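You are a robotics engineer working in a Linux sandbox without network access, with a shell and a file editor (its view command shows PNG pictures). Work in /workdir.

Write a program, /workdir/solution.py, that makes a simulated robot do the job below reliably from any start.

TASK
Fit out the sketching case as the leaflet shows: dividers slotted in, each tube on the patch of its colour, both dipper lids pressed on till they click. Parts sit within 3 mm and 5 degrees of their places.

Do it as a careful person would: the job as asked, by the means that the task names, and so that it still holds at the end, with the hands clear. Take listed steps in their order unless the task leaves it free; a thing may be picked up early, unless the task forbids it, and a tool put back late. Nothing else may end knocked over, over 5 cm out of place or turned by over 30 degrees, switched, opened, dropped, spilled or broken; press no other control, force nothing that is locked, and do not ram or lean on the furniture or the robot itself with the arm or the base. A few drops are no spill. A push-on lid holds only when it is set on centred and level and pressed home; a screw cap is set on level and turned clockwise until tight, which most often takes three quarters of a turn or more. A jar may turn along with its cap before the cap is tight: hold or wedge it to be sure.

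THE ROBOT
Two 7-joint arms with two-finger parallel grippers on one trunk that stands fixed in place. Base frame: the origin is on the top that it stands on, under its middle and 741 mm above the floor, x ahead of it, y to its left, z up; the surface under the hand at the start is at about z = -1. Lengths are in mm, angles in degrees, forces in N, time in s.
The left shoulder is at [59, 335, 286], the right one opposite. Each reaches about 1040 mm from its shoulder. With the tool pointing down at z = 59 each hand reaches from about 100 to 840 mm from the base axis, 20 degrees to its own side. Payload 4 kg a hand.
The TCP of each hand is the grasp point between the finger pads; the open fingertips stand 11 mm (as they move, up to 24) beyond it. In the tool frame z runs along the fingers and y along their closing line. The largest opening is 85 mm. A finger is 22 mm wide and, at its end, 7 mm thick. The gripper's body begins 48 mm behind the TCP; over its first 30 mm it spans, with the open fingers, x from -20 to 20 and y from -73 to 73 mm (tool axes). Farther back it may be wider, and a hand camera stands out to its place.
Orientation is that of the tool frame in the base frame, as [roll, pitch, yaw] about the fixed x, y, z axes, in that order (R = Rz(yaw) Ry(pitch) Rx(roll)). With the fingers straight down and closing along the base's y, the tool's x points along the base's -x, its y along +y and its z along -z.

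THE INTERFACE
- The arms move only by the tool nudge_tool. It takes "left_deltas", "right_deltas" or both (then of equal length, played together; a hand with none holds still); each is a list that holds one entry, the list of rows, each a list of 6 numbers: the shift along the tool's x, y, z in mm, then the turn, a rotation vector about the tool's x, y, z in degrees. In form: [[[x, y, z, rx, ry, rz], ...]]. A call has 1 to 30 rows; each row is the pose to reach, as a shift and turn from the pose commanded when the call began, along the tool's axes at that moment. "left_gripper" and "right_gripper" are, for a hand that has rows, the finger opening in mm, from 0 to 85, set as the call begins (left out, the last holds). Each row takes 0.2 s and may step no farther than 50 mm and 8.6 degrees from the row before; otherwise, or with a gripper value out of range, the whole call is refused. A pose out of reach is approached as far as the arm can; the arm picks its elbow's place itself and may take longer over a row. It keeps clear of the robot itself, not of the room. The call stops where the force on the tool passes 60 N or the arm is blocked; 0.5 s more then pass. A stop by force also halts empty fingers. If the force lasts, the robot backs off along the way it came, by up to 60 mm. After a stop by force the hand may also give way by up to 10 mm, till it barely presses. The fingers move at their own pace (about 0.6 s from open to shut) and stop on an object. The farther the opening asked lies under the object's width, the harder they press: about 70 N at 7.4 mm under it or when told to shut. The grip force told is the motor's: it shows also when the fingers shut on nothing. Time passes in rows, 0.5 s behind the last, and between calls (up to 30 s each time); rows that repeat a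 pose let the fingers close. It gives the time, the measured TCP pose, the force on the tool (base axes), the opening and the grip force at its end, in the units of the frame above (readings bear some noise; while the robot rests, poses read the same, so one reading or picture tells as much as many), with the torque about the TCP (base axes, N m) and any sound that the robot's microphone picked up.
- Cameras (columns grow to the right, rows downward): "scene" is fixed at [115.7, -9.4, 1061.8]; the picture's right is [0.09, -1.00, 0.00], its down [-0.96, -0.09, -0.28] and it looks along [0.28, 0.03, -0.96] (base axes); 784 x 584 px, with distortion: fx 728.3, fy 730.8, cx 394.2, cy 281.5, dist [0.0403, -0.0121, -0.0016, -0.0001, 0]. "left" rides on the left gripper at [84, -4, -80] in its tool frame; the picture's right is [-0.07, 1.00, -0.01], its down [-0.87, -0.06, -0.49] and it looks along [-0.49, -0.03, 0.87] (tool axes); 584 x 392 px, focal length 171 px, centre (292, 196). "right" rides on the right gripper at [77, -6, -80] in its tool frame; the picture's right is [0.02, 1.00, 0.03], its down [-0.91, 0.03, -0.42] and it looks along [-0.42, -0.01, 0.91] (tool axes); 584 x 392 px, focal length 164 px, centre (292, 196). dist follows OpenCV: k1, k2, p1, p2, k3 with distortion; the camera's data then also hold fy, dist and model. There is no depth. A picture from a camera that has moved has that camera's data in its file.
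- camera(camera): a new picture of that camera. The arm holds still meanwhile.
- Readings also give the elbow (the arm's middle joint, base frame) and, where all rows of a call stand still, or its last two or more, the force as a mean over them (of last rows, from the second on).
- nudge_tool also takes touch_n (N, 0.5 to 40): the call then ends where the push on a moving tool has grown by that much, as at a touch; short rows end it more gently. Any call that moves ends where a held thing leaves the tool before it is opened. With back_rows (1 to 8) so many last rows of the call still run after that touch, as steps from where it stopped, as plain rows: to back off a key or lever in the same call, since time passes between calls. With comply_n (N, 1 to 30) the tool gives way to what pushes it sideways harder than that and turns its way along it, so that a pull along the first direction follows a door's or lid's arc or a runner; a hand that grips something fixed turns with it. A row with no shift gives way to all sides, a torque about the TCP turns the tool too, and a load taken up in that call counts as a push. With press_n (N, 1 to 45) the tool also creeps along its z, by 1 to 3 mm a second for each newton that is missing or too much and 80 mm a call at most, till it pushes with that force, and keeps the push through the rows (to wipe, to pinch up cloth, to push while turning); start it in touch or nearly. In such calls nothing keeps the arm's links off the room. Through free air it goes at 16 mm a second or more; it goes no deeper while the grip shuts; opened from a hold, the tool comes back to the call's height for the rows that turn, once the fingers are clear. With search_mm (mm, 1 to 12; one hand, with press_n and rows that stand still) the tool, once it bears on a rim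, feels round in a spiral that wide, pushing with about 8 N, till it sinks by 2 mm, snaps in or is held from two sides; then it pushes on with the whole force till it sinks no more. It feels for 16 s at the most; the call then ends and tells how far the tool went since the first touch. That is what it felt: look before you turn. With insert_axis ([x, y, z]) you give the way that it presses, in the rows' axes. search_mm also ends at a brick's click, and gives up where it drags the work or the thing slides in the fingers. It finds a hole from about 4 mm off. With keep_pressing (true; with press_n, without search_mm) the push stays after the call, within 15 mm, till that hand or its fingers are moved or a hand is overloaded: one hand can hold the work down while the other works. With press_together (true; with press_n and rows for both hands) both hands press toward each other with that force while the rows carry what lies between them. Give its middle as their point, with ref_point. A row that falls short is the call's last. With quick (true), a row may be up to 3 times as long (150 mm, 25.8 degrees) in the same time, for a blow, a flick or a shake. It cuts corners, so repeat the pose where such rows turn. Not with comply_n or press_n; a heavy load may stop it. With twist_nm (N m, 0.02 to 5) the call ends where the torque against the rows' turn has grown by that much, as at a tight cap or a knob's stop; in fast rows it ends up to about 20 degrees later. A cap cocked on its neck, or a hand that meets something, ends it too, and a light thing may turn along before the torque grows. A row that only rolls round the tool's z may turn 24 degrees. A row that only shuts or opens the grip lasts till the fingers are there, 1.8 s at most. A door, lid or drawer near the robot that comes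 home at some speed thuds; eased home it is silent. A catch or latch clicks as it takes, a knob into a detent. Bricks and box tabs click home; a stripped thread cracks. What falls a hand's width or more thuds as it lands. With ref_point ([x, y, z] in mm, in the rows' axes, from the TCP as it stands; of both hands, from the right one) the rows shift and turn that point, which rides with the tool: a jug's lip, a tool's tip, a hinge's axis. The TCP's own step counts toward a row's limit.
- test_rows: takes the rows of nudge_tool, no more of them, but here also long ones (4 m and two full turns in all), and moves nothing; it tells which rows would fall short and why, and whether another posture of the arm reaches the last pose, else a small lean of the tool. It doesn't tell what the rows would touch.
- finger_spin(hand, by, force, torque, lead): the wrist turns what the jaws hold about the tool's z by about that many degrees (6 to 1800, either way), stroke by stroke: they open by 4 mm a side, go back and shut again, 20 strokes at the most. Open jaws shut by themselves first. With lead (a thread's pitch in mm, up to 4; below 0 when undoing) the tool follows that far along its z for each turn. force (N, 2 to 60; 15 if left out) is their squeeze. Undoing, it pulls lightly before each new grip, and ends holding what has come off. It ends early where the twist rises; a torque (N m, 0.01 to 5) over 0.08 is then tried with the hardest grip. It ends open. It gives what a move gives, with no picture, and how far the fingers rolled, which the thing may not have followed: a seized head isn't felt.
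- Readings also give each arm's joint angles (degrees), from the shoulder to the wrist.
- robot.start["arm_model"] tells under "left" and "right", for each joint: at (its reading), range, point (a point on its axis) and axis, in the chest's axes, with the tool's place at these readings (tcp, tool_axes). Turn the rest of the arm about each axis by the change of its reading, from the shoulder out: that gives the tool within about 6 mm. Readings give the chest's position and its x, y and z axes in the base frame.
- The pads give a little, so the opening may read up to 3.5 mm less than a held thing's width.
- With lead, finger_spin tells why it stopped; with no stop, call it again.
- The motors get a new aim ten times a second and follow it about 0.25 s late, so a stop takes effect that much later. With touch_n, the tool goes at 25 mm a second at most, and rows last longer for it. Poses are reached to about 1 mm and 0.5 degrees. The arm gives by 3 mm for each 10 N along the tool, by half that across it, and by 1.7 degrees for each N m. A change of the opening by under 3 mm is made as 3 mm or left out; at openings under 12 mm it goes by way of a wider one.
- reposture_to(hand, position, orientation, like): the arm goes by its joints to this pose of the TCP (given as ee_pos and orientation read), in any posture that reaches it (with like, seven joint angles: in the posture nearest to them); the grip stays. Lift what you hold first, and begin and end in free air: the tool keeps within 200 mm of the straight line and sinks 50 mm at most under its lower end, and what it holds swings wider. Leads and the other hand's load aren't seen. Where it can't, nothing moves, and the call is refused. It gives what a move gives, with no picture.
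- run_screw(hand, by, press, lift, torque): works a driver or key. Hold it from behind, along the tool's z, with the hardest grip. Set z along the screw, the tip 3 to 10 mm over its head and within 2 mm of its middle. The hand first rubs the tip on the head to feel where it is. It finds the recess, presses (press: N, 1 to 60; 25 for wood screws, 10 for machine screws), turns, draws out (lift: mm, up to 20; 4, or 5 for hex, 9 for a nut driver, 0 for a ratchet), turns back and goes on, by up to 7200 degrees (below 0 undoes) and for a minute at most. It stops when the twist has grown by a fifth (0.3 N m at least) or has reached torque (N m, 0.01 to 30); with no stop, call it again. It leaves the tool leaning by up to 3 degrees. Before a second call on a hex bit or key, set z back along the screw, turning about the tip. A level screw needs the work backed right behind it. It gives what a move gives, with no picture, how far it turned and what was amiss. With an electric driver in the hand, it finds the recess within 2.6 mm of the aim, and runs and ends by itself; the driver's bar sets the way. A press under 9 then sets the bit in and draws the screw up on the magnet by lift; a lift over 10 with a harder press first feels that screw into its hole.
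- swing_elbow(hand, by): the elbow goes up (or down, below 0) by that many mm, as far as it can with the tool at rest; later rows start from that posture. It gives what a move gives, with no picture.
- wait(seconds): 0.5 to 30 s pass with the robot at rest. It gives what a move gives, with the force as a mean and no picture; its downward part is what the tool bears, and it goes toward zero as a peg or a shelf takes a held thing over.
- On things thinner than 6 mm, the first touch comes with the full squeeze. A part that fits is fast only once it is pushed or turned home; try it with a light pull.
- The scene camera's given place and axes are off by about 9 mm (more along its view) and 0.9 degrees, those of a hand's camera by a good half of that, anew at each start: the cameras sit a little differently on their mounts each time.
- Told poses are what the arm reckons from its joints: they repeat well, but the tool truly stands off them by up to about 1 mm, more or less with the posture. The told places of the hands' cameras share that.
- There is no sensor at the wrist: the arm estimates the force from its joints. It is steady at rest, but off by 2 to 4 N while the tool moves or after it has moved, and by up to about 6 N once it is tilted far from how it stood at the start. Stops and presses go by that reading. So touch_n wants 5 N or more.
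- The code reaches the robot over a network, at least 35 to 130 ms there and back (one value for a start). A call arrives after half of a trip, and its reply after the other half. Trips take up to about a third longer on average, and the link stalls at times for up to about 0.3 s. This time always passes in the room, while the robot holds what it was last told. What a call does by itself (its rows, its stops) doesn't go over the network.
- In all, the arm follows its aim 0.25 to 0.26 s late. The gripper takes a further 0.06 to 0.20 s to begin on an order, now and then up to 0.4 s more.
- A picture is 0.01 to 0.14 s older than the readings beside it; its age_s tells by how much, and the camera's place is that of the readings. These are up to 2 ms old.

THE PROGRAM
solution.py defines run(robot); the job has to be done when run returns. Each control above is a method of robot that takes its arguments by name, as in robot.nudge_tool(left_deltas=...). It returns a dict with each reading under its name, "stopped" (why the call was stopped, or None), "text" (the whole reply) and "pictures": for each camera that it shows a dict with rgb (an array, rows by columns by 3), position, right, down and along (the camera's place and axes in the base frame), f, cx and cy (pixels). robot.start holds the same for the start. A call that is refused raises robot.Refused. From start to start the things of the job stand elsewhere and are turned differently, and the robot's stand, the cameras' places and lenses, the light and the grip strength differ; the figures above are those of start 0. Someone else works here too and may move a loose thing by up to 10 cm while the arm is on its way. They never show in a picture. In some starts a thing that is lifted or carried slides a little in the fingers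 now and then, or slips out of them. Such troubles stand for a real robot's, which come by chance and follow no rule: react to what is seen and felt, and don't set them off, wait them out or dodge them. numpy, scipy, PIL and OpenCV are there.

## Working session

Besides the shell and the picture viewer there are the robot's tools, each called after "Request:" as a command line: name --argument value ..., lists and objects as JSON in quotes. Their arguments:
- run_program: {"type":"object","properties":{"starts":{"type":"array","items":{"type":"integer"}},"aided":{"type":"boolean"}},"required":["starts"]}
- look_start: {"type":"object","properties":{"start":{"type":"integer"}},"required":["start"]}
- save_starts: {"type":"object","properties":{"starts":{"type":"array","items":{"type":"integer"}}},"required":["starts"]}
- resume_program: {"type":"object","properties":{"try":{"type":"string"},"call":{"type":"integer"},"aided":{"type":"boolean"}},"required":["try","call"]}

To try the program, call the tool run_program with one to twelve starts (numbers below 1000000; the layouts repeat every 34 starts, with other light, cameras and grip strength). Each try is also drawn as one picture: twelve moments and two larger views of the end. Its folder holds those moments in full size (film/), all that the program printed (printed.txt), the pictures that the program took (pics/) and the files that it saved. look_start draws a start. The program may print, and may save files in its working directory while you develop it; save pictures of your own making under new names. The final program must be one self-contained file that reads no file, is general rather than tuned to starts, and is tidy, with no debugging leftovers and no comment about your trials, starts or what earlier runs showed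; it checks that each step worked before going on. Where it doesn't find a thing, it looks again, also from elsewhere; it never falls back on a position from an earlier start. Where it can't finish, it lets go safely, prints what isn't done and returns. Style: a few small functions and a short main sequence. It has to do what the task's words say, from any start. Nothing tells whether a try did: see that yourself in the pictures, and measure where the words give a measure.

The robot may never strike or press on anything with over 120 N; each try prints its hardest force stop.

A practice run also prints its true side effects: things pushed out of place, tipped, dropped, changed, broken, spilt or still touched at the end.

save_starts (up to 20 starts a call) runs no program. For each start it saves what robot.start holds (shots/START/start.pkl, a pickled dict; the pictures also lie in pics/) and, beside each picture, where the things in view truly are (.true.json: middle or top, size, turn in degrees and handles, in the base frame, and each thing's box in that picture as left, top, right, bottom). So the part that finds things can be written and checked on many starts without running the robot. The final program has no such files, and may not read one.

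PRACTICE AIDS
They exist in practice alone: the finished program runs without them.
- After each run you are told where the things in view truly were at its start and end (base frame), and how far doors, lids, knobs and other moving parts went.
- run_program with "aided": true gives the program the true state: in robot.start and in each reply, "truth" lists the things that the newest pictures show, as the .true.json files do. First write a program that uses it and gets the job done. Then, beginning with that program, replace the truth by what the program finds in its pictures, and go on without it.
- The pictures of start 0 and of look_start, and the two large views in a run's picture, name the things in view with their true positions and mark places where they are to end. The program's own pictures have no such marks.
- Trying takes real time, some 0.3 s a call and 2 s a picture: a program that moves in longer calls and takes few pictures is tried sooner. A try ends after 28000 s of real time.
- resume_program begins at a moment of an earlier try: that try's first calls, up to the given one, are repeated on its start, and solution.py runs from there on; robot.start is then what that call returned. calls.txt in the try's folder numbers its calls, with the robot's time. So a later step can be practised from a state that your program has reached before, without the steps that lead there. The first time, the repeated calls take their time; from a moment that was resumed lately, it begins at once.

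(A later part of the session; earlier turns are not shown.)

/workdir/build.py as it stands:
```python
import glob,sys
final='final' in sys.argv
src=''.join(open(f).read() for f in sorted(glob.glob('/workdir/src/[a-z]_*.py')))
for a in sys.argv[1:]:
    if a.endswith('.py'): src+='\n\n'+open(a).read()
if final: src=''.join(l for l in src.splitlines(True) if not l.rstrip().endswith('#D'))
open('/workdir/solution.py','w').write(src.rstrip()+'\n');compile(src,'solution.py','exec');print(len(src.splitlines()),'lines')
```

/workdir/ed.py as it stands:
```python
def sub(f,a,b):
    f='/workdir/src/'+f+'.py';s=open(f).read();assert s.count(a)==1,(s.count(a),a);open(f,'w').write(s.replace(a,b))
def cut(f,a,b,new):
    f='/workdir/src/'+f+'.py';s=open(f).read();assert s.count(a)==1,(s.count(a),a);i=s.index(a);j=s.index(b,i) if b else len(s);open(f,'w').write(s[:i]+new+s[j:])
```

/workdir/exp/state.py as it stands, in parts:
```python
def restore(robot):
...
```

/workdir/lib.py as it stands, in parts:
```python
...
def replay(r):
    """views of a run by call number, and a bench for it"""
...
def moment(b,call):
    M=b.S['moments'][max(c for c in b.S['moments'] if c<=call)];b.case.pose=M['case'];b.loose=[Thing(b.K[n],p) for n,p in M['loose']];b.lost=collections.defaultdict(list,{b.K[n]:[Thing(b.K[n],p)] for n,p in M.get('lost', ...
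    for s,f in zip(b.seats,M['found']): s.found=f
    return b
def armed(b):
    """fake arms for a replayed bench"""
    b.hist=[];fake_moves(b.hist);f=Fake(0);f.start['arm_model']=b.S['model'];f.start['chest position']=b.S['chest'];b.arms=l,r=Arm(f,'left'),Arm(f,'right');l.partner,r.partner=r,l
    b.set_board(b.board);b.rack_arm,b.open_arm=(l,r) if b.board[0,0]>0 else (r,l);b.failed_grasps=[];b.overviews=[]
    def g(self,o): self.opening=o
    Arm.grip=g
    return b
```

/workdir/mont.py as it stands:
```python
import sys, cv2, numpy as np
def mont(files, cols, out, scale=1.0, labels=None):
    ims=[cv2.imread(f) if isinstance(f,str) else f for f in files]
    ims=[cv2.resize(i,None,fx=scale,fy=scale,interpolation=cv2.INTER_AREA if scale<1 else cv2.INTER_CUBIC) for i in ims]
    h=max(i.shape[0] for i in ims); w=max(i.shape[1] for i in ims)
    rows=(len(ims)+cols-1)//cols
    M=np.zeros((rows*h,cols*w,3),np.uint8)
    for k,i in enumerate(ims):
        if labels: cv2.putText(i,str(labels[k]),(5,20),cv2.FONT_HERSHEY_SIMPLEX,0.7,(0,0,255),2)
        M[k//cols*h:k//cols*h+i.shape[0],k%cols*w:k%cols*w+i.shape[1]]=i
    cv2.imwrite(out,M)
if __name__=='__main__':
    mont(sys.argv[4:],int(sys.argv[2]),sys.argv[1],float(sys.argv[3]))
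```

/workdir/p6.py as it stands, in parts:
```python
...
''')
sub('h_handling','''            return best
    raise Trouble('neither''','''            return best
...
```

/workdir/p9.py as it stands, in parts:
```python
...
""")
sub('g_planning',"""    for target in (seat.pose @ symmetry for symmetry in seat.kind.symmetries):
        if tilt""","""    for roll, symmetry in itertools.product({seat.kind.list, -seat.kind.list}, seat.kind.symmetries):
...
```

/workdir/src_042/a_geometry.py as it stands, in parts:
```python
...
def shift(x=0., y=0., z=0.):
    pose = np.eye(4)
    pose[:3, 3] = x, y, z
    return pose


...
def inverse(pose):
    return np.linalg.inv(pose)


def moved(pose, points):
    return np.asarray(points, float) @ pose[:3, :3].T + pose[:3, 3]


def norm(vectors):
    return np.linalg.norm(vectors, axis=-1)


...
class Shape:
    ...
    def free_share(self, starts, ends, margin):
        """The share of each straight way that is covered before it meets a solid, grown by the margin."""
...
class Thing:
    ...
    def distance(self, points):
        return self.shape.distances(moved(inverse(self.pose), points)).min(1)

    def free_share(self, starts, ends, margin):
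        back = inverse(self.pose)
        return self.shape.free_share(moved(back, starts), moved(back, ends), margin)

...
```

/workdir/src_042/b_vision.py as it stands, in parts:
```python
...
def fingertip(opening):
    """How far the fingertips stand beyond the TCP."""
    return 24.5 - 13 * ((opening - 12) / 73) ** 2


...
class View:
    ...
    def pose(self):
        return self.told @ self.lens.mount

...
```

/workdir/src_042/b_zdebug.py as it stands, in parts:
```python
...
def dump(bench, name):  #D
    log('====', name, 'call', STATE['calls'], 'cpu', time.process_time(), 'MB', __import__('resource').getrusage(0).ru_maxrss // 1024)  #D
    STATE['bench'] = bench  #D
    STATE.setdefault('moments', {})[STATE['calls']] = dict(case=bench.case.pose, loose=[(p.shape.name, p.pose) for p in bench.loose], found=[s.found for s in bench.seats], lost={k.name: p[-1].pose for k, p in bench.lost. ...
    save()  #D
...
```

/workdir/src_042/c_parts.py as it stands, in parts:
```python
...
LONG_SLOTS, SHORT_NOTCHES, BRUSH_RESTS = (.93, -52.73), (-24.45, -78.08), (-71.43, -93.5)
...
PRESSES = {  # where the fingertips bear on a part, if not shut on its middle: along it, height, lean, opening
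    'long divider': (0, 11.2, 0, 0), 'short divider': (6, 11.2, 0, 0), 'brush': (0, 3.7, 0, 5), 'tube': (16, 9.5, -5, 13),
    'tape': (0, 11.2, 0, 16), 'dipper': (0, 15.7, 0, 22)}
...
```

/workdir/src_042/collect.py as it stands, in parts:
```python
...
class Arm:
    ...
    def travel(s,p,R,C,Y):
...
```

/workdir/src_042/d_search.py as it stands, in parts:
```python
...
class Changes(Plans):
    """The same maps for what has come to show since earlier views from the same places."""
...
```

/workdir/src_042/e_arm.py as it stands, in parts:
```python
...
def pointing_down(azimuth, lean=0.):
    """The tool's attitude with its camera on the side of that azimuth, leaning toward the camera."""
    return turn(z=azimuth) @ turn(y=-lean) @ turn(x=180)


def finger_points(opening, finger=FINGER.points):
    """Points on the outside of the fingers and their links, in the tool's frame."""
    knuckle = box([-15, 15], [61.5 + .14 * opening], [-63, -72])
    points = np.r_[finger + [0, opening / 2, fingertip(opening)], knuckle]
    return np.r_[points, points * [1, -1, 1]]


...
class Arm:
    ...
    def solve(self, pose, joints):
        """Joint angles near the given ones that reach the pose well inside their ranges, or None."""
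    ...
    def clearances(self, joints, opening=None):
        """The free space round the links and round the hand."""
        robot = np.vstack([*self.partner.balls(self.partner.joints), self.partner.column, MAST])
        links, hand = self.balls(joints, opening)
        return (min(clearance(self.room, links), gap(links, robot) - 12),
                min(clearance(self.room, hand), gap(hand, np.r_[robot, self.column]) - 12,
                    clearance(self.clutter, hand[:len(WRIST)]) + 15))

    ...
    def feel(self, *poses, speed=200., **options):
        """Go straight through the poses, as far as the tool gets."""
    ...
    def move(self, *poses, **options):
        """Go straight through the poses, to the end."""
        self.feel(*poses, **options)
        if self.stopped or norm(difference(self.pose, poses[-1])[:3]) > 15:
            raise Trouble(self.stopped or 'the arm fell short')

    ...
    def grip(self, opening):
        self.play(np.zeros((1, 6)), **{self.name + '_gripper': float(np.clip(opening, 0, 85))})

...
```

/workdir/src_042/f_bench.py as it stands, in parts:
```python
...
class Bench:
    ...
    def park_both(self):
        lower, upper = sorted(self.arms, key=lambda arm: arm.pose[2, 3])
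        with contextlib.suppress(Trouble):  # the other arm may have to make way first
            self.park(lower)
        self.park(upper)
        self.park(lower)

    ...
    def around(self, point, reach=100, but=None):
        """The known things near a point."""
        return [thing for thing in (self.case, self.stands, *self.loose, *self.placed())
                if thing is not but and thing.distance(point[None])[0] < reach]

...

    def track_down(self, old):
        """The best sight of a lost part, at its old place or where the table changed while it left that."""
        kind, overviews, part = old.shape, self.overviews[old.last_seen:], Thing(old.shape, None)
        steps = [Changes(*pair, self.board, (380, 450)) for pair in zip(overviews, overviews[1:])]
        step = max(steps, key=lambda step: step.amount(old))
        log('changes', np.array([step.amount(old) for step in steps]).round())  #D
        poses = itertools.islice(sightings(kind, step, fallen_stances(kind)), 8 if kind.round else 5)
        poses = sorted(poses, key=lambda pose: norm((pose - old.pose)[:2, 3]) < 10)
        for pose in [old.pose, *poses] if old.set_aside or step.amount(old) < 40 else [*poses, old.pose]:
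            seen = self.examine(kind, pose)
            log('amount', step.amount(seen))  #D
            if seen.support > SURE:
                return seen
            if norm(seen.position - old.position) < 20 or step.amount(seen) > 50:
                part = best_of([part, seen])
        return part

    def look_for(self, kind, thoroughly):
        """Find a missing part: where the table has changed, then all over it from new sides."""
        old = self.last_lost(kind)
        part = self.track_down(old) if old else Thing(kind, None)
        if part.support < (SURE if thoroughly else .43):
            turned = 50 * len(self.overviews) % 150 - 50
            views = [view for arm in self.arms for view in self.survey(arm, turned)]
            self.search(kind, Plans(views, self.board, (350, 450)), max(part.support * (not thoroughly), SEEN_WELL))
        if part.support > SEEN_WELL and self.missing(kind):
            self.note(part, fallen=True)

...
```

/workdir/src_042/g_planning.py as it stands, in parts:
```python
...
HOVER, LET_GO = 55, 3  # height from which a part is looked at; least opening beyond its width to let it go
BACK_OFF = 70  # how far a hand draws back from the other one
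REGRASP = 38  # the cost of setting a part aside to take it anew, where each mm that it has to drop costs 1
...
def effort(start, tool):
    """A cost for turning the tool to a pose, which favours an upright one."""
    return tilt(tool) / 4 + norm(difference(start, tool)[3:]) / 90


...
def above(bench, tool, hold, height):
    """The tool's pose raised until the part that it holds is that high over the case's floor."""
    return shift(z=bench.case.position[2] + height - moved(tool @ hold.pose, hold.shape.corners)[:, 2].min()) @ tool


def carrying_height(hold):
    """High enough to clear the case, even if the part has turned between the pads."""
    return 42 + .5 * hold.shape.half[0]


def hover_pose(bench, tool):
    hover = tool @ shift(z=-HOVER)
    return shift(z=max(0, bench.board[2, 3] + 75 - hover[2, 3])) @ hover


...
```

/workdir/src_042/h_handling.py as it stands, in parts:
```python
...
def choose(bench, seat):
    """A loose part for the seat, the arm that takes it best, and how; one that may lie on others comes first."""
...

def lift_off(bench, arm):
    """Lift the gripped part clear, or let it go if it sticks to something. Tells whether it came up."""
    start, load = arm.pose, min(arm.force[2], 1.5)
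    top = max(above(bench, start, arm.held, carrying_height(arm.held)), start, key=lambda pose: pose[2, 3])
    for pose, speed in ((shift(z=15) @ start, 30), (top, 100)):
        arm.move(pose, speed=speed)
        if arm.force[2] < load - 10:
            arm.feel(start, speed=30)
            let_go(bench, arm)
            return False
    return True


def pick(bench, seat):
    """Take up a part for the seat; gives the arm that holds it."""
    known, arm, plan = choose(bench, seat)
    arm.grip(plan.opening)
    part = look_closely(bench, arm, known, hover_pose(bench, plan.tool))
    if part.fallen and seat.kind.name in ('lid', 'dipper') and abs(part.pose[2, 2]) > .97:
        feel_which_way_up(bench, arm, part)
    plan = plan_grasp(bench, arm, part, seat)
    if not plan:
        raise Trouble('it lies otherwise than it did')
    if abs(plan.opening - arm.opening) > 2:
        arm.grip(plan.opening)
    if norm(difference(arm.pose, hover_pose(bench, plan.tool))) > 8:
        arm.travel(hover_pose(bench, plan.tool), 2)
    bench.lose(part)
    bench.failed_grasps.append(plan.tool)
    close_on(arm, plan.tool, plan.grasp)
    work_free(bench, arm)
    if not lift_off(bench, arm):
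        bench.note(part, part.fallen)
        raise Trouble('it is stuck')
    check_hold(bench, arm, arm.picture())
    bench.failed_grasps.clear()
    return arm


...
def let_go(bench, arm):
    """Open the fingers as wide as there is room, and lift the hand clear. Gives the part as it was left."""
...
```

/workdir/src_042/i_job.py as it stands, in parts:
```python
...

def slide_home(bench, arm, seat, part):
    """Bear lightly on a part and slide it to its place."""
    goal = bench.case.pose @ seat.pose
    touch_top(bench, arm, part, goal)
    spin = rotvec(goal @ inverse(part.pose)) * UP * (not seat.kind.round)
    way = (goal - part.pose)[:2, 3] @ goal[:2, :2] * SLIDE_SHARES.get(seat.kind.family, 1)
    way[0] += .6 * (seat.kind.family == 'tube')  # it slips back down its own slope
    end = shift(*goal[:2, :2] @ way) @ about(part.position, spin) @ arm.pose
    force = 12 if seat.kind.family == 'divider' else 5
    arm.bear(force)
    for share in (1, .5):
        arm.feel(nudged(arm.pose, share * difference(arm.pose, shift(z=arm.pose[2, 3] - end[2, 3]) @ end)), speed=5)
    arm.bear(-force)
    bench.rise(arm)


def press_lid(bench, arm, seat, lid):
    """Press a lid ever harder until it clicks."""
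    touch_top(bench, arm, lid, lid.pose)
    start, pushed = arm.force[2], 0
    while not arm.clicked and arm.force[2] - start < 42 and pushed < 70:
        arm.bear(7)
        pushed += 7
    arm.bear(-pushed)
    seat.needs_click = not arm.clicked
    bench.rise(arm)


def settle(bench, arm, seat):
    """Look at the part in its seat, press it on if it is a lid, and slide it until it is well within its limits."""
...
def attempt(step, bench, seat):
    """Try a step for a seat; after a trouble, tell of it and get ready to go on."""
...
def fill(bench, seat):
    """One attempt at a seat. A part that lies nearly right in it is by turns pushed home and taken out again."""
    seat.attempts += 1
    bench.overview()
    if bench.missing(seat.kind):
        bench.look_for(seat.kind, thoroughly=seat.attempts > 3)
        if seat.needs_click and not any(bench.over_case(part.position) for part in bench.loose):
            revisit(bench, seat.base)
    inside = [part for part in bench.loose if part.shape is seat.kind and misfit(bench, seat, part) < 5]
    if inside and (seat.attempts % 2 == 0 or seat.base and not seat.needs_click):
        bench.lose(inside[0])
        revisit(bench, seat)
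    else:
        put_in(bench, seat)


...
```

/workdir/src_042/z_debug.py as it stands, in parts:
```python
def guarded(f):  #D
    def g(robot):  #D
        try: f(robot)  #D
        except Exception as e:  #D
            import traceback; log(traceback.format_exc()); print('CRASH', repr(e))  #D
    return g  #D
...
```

```bash
cd /workdir && grep -n -A14 "def free_share" src/a_geometry.py; grep -n -A8 "^class Thing" src/a_geometry.py; python3 - <<'E'
from ed import *
sub('c_parts',"'short divider': (6, 11.2, 0, 0), 'brush': (0, 3.7, 0, 5), 'tube'","'short divider': (6, 11.2, 0, 0), 'tube'")
sub('i_job','''def press_lid(''','''def push_brush(bench, arm, seat, brush):
    """Push a brush along its rests to its place, by the end that stands out."""
    goal, length = bench.case.pose @ seat.pose, seat.kind.corners[:, 0]
    out = moved(inverse(goal), brush.position)[0]
    inward = (np.mean(BRUSH_RESTS) * bench.scale - seat.pose[0, 3]) / 7
    tips = goal @ shift(length.max() + 11 if out > 0 else length.min() - 11, inward, fingertip(0) - 3)
    tool = min((tips @ pointing_down(azimuth) for azimuth in (0, 180)), key=lambda pose: effort(arm.pose, pose))
    start = shift(*goal[:3, 0] * (out + 5 * np.sign(out))) @ tool
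    arm.grip(0)
    arm.travel(shift(z=40) @ start)
    arm.feel(start, touch_n=6)
    if not arm.stopped:
        arm.feel(tool, speed=10)
        arm.feel(start, speed=20)
    bench.rise(arm)


def press_lid(''')
sub('i_job',"            slide_home(bench, arm, seat, part)","            (push_brush if seat.kind.name == 'brush' else slide_home)(bench, arm, seat, part)")
sub('i_job','''        bench.look_for(seat.kind, thoroughly=seat.attempts > 3)
''','''        bench.look_for(seat.kind, thoroughly=seat.attempts > 3)
        seat.attempts += not any(part.shape is seat.kind for part in bench.loose)
''')
sub('f_bench','''    def track_down(self, old):
        """The best sight of a lost part, at its old place or where the table changed while it left that."""''','''    def track_down(self, old, ever_since):
        """The best sight of a lost part, at its old place or where the table changed while it left that, or ever since."""''')
sub('f_bench','''        log('changes', np''','''        if ever_since and len(steps) - steps.index(step) < 8:
            step = Changes(overviews[steps.index(step)], overviews[-1], self.board, (380, 450))
        log('changes', np''')
sub('f_bench',"self.track_down(old) if old","self.track_down(old, thoroughly) if old")
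cut('h_handling','def lift_off(','def pick(','''def way_up(bench, arm):
    """Poses by which the gripped part rises, and comes in from the table's edge or the wall as soon as it is free."""
    start, hold = arm.pose, arm.held
    top = max(above(bench, start, hold, carrying_height(hold)), start, key=lambda pose: pose[2, 3])
    side = max(moved(inverse(bench.board) @ start, np.array([[0, 0, 0], hold.position]))[:, 1], key=abs)
    end = shift(*bench.board[:3, 1] * (np.clip(side, *SAFE_SPAN) - side)) @ top
    joints = arm.solve(end, arm.joints)
    if norm(end - top) < 10 or joints is None or min(arm.clearances(joints)) < 10:
        return [top]
    points = np.r_[finger_points(hold.width), moved(hold.pose, hold.shape.points)]
    things = bench.ground, *bench.around(start[:3, 3], 250)
    for rise in np.arange(15, top[2, 3] - start[2, 3], 8):
        turning = shift(z=rise) @ start
        swept = np.vstack(np.linspace(moved(turning, points), moved(end, points), 20))
        if min(thing.distance(swept).min() for thing in things) > 10:
            return [turning, end]
    return [top, end]


def lift_off(bench, arm):
    """Lift the gripped part clear, or let it go if it sticks to something. Tells whether it came up."""
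    start, load = arm.pose, min(arm.force[2], 1.5)
    for poses, speed in (([shift(z=15) @ start], 30), (way_up(bench, arm), 100)):
        arm.move(*poses, speed=speed)
        if arm.force[2] < load - 10:
            arm.feel(*poses[:-1], start, speed=30)
            let_go(bench, arm)
            return False
    return True


''')
sub('g_planning',"BACK_OFF = 70 ","SAFE_SPAN = -280, 330  # along the board: a part that falls here is far from the table's edge and from the wall\nBACK_OFF = 70 ")
E
grep -n "def pick" src/h_handling.py; cat > exp/brush.py <<'E'
def run(robot):
    b=restore(robot);dump(b,'x');b.seats[5].attempts=9
    for seat,offs in zip(b.seats[18:],((4,-4,0),(-4,4,0))):
        true=seat.pose;seat.pose=true@shift(offs[0]);attempt(fill,b,seat)
        for o in offs[1:]:
            seat.pose=true@shift(o);dump(b,'brush');attempt((lambda b,s: settle(b,b.rack_arm,s)) if o else revisit,b,seat)
    for seat in b.seats[6:9]:
        dump(b,seat.kind.name);attempt(fill,b,seat)
    print([s.found is not None for s in b.seats[6:9]+b.seats[18:]])
run=guarded(run)
E
python3 build.py exp/state.py exp/brush.py
```

```text
125:    def free_share(self, starts, ends, margin):
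126-        """The share of each straight way that is covered before it meets a solid, grown by the margin."""
127-        a, b = (points @ self.faces[:, :3].T + (self.faces[:, 3] - margin) for points in (starts, ends))
128-        crossing = a / np.where(a == b, 1e-9, a - b)
129-        enter = np.maximum.reduceat(np.where(a > 0, np.where(b > 0, 2, crossing), 0), self.first_faces, 1)
130-        leave = np.minimum.reduceat(np.where((a <= 0) & (b > 0), crossing, 1), self.first_faces, 1)
131-        return np.where(enter < leave, enter, 1).min(1)
132-
133-
134-class Thing:
135-    """A shape at a pose, with how well pictures bore out its outline, alone and together with its colour."""
136-
137-    def __init__(self, shape, pose):
138-        self.shape, self.pose, self.outlined, self.support = shape, pose, 0., 0.
139-        self.fallen, self.set_aside, self.last_seen, self.before = False, False, 0, None
--
148:    def free_share(self, starts, ends, margin):
149-        back = inverse(self.pose)
150-        return self.shape.free_share(moved(back, starts), moved(back, ends), margin)
151-
152-    def hides(self, eye, points, margin=-.05):
153-        return self.free_share(eye, points, margin) < 1
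154-
155-
134:class Thing:
135-    """A shape at a pose, with how well pictures bore out its outline, alone and together with its colour."""
136-
137-    def __init__(self, shape, pose):
138-        self.shape, self.pose, self.outlined, self.support = shape, pose, 0., 0.
139-        self.fallen, self.set_aside, self.last_seen, self.before = False, False, 0, None
140-
141-    @property
142-    def position(self):
121:def pick(bench, seat):
2054 lines
```

```bash
cd /workdir && python3 - <<'E'
from ed import *
sub('h_handling','''        swept = np.vstack(np.linspace(moved(turning, points), moved(end, points), 20))
        if min(thing.distance(swept).min() for thing in things) > 10:
''','''        if all(thing.free_share(moved(turning, points), moved(end, points), 9).min() == 1 for thing in things):
''')
E
cat > t93.py <<'E'
from lib import *
for r in sys.argv[1:]:
    b=armed(moment(replay(r),min(replay(r).S['moments'])));out=[]
    for part in list(b.loose):
        y=moved(inverse(b.board),part.position)[1]
        if -300<y<345: continue
        if y>0: b.loose=[p for p in b.loose if p.shape.family!='divider' or p is part]
        b.park_both();seat=next(s for s in b.seats if s.kind is part.shape);keep=b.loose;b.loose=[p for p in keep if p.shape is not part.shape or p is part]
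        for s in b.seats: s.found=s.pose if s.kind.family=='divider' and y<0 else None
        _,arm,plan=choose(b,seat);b.loose=[p for p in keep if p is not part];arm.travel(hover_pose(b,plan.tool),2);arm.move(plan.tool);arm.held=plan.grasp.hold;arm.opening=arm.held.width
        w=way_up(b,arm);out.append('%s %s %d: '%(part.shape.name[:5],arm.name[0],y)+' '.join('%d/%d'%tuple((inverse(b.board)@(p-arm.pose))[1:3,3]) for p in w));arm.move(w[-1]);arm.held=None;b.loose=keep
    print(r,'; '.join(out),flush=True)
E
python3 t93.py 038_start410 038_start419 038_start416 036_start307 036_start314 036_start326 && python3 build.py exp/state.py exp/brush.py
```

```text
Traceback (most recent call last):
  File "/workdir/t93.py", line 11, in <module>
    w=way_up(b,arm);out.append('%s %s %d: '%(part.shape.name[:5],arm.name[0],y)+' '.join('%d/%d'%tuple((inverse(b.board)@(p-arm.pose))[1:3,3]) for p in w));arm.move(w[-1]);arm.held=None;b.loose=keep
  File "/workdir/src/h_handling.py", line 97, in way_up
    if norm(end - top) < 10 or joints is None or min(arm.clearances(joints)) < 10:
       ^^^^^^^^^^^^^^^^^^^^
ValueError: The truth value of an array with more than one element is ambiguous. Use a.any() or a.all()
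```

```bash
cd /workdir && python3 - <<'E'
from ed import *
sub('h_handling','''    end = shift(*bench.board[:3, 1] * (np.clip(side, *SAFE_SPAN) - side)) @ top
''','''    inward = np.clip(side, *SAFE_SPAN) - side
    end = shift(*inward * bench.board[:3, 1]) @ top
''')
sub('h_handling',"if norm(end - top) < 10 or","if abs(inward) < 10 or")
E
python3 t93.py 038_start410 038_start419 038_start416 036_start307 036_start314 036_start326 && python3 build.py exp/state.py exp/brush.py
```

```text
038_start410 green r -327: 0/15 77/71; blue  l -339: 0/47 98/71; red t r -342: 0/82; yello r -348: 0/15 68/71; white r -356: 0/15 76/71; dippe l -326: 0/47 46/57
038_start419 blue  l -359: 0/15 124/71; red t r -352: 0/15 84/71; yello l -323: 0/23 86/71; soap r -354: 0/70Traceback (most recent call last):
  File "/workdir/t93.py", line 10, in <module>
    _,arm,plan=choose(b,seat);b.loose=[p for p in keep if p is not part];arm.travel(hover_pose(b,plan.tool),2);arm.move(plan.tool);arm.held=plan.grasp.hold;arm.opening=arm.held.width
                                                                         ~~~~~~~~~~^^^^^^^^^^^^^^^^^^^^^^^^^^^
  File "/workdir/src/e_arm.py", line 191, in travel
    raise Trouble('the arm has no free way there')
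lib.Trouble: the arm has no free way there
```

```bash
cd /workdir && ls && wc -l src/*.py && cat t93.py && diff -r src_042 src
```

```text
boards.pkl
build.py
cal0.pkl
cal1.pkl
cal2.pkl
coarse.pkl
e1.py
e2.py
e3.py
e4.py
ed.py
exp
found.pkl
found2.pkl
geo.py
judge.py
last.py
lg.sh
lib.py
mkdrops.py
mkover.py
mkresume.py
mont.py
o1.txt
o2.txt
o3.txt
p1.py
p2.py
p3.py
p4.py
p410.pkl
p416.pkl
p5.py
p6.py
p7.py
p8.py
p9.py
pics
rebuild.py
rep.pkl
res038.txt
runs
seatdata.py
seq.py
shots
show.py
sight.pkl
solution.py
src
src_014
src_018
src_022
src_023
src_027
src_029
src_033
src_035
src_037
src_042
start0
sum.py
t1.py
t10.py
t11.py
t12.py
t13.py
t14.py
t15.py
t16.py
t17.py
t18.py
t19.py
t2.py
t20.py
t21.py
t22.py
t23.py
t24.py
t25.py
t26.py
t27.py
t28.py
t29.py
t3.py
t30.py
t31.py
t32.py
t33.py
t34.py
t35.py
t36.py
t37.py
t38.py
t39.py
t4.py
t40.py
t41.py
t42.py
t43.py
t44.py
t45.py
t46.py
t47.py
t48.py
t49.py
t5.py
t50.py
t51.py
t52.py
t53.py
t54.py
t55.py
t56.py
t57.py
t58.py
t59.py
t6.py
t60.py
t61.py
t62.py
t63.py
t64.py
t65.py
t66.py
t67.py
t68.py
t69.py
t7.py
t70.py
t71.py
t72.py
t73.py
t74.py
t75.py
t76.py
t77.py
t78.py
t79.py
t8.py
t80.py
t81.py
t82.py
t83.py
t84.py
t85.py
t86.py
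t87.py
t88.py
t89.py
t9.py
t90.py
t91.py
t92.py
t93.py
t_cal.py
t_coarse.py
t_ortho.py
t_show.py
tab.py
tubes.pkl
tubeseat.pkl
unused.py
v
   155 src/a_geometry.py
   191 src/b_vision.py
    46 src/b_zdebug.py
   201 src/c_parts.py
   120 src/collect.py
   204 src/d_search.py
   246 src/e_arm.py
    68 src/explib.py
   236 src/f_bench.py
   197 src/g_planning.py
   307 src/h_handling.py
   237 src/i_job.py
     7 src/z_debug.py
  2215 total
from lib import *
for r in sys.argv[1:]:
    b=armed(moment(replay(r),min(replay(r).S['moments'])));out=[]
    for part in list(b.loose):
        y=moved(inverse(b.board),part.position)[1]
        if -300<y<345: continue
        if y>0: b.loose=[p for p in b.loose if p.shape.family!='divider' or p is part]
        b.park_both();seat=next(s for s in b.seats if s.kind is part.shape);keep=b.loose;b.loose=[p for p in keep if p.shape is not part.shape or p is part]
        for s in b.seats: s.found=s.pose if s.kind.family=='divider' and y<0 else None
        _,arm,plan=choose(b,seat);b.loose=[p for p in keep if p is not part];arm.travel(hover_pose(b,plan.tool),2);arm.move(plan.tool);arm.held=plan.grasp.hold;arm.opening=arm.held.width
        w=way_up(b,arm);out.append('%s %s %d: '%(part.shape.name[:5],arm.name[0],y)+' '.join('%d/%d'%tuple((inverse(b.board)@(p-arm.pose))[1:3,3]) for p in w));arm.move(w[-1]);arm.held=None;b.loose=keep
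    print(r,'; '.join(out),flush=True)
diff -r src_042/c_parts.py src/c_parts.py
82c82
<     'long divider': (0, 11.2, 0, 0), 'short divider': (6, 11.2, 0, 0), 'brush': (0, 3.7, 0, 5), 'tube': (16, 9.5, -5, 13),
---
>     'long divider': (0, 11.2, 0, 0), 'short divider': (6, 11.2, 0, 0), 'tube': (16, 9.5, -5, 13),
diff -r src_042/f_bench.py src/f_bench.py
190,191c190,191
<     def track_down(self, old):
<         """The best sight of a lost part, at its old place or where the table changed while it left that."""
---
>     def track_down(self, old, ever_since):
>         """The best sight of a lost part, at its old place or where the table changed while it left that, or ever since."""
194a195,196
>         if ever_since and len(steps) - steps.index(step) < 8:
>             step = Changes(overviews[steps.index(step)], overviews[-1], self.board, (380, 450))
210c212
<         part = self.track_down(old) if old else Thing(kind, None)
---
>         part = self.track_down(old, thoroughly) if old else Thing(kind, None)
diff -r src_042/g_planning.py src/g_planning.py
3a4
> SAFE_SPAN = -280, 330  # along the board: a part that falls here is far from the table's edge and from the wall
diff -r src_042/h_handling.py src/h_handling.py
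89a90,108
> def way_up(bench, arm):
>     """Poses by which the gripped part rises, and comes in from the table's edge or the wall as soon as it is free."""
>     start, hold = arm.pose, arm.held
>     top = max(above(bench, start, hold, carrying_height(hold)), start, key=lambda pose: pose[2, 3])
>     side = max(moved(inverse(bench.board) @ start, np.array([[0, 0, 0], hold.position]))[:, 1], key=abs)
>     inward = np.clip(side, *SAFE_SPAN) - side
>     end = shift(*inward * bench.board[:3, 1]) @ top
>     joints = arm.solve(end, arm.joints)
>     if abs(inward) < 10 or joints is None or min(arm.clearances(joints)) < 10:
>         return [top]
>     points = np.r_[finger_points(hold.width), moved(hold.pose, hold.shape.points)]
>     things = bench.ground, *bench.around(start[:3, 3], 250)
>     for rise in np.arange(15, top[2, 3] - start[2, 3], 8):
>         turning = shift(z=rise) @ start
>         if all(thing.free_share(moved(turning, points), moved(end, points), 9).min() == 1 for thing in things):
>             return [turning, end]
>     return [top, end]
> 
> 
93,95c112,113
<     top = max(above(bench, start, arm.held, carrying_height(arm.held)), start, key=lambda pose: pose[2, 3])
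<     for pose, speed in ((shift(z=15) @ start, 30), (top, 100)):
<         arm.move(pose, speed=speed)
---
>     for poses, speed in (([shift(z=15) @ start], 30), (way_up(bench, arm), 100)):
>         arm.move(*poses, speed=speed)
97c115
<             arm.feel(start, speed=30)
---
>             arm.feel(*poses[:-1], start, speed=30)
diff -r src_042/i_job.py src/i_job.py
59a60,76
> def push_brush(bench, arm, seat, brush):
>     """Push a brush along its rests to its place, by the end that stands out."""
>     goal, length = bench.case.pose @ seat.pose, seat.kind.corners[:, 0]
>     out = moved(inverse(goal), brush.position)[0]
>     inward = (np.mean(BRUSH_RESTS) * bench.scale - seat.pose[0, 3]) / 7
>     tips = goal @ shift(length.max() + 11 if out > 0 else length.min() - 11, inward, fingertip(0) - 3)
>     tool = min((tips @ pointing_down(azimuth) for azimuth in (0, 180)), key=lambda pose: effort(arm.pose, pose))
>     start = shift(*goal[:3, 0] * (out + 5 * np.sign(out))) @ tool
>     arm.grip(0)
>     arm.travel(shift(z=40) @ start)
>     arm.feel(start, touch_n=6)
>     if not arm.stopped:
>         arm.feel(tool, speed=10)
>         arm.feel(start, speed=20)
>     bench.rise(arm)
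> 
> 
87c104
<             slide_home(bench, arm, seat, part)
---
>             (push_brush if seat.kind.name == 'brush' else slide_home)(bench, arm, seat, part)
178a196
>         seat.attempts += not any(part.shape is seat.kind for part in bench.loose)
```

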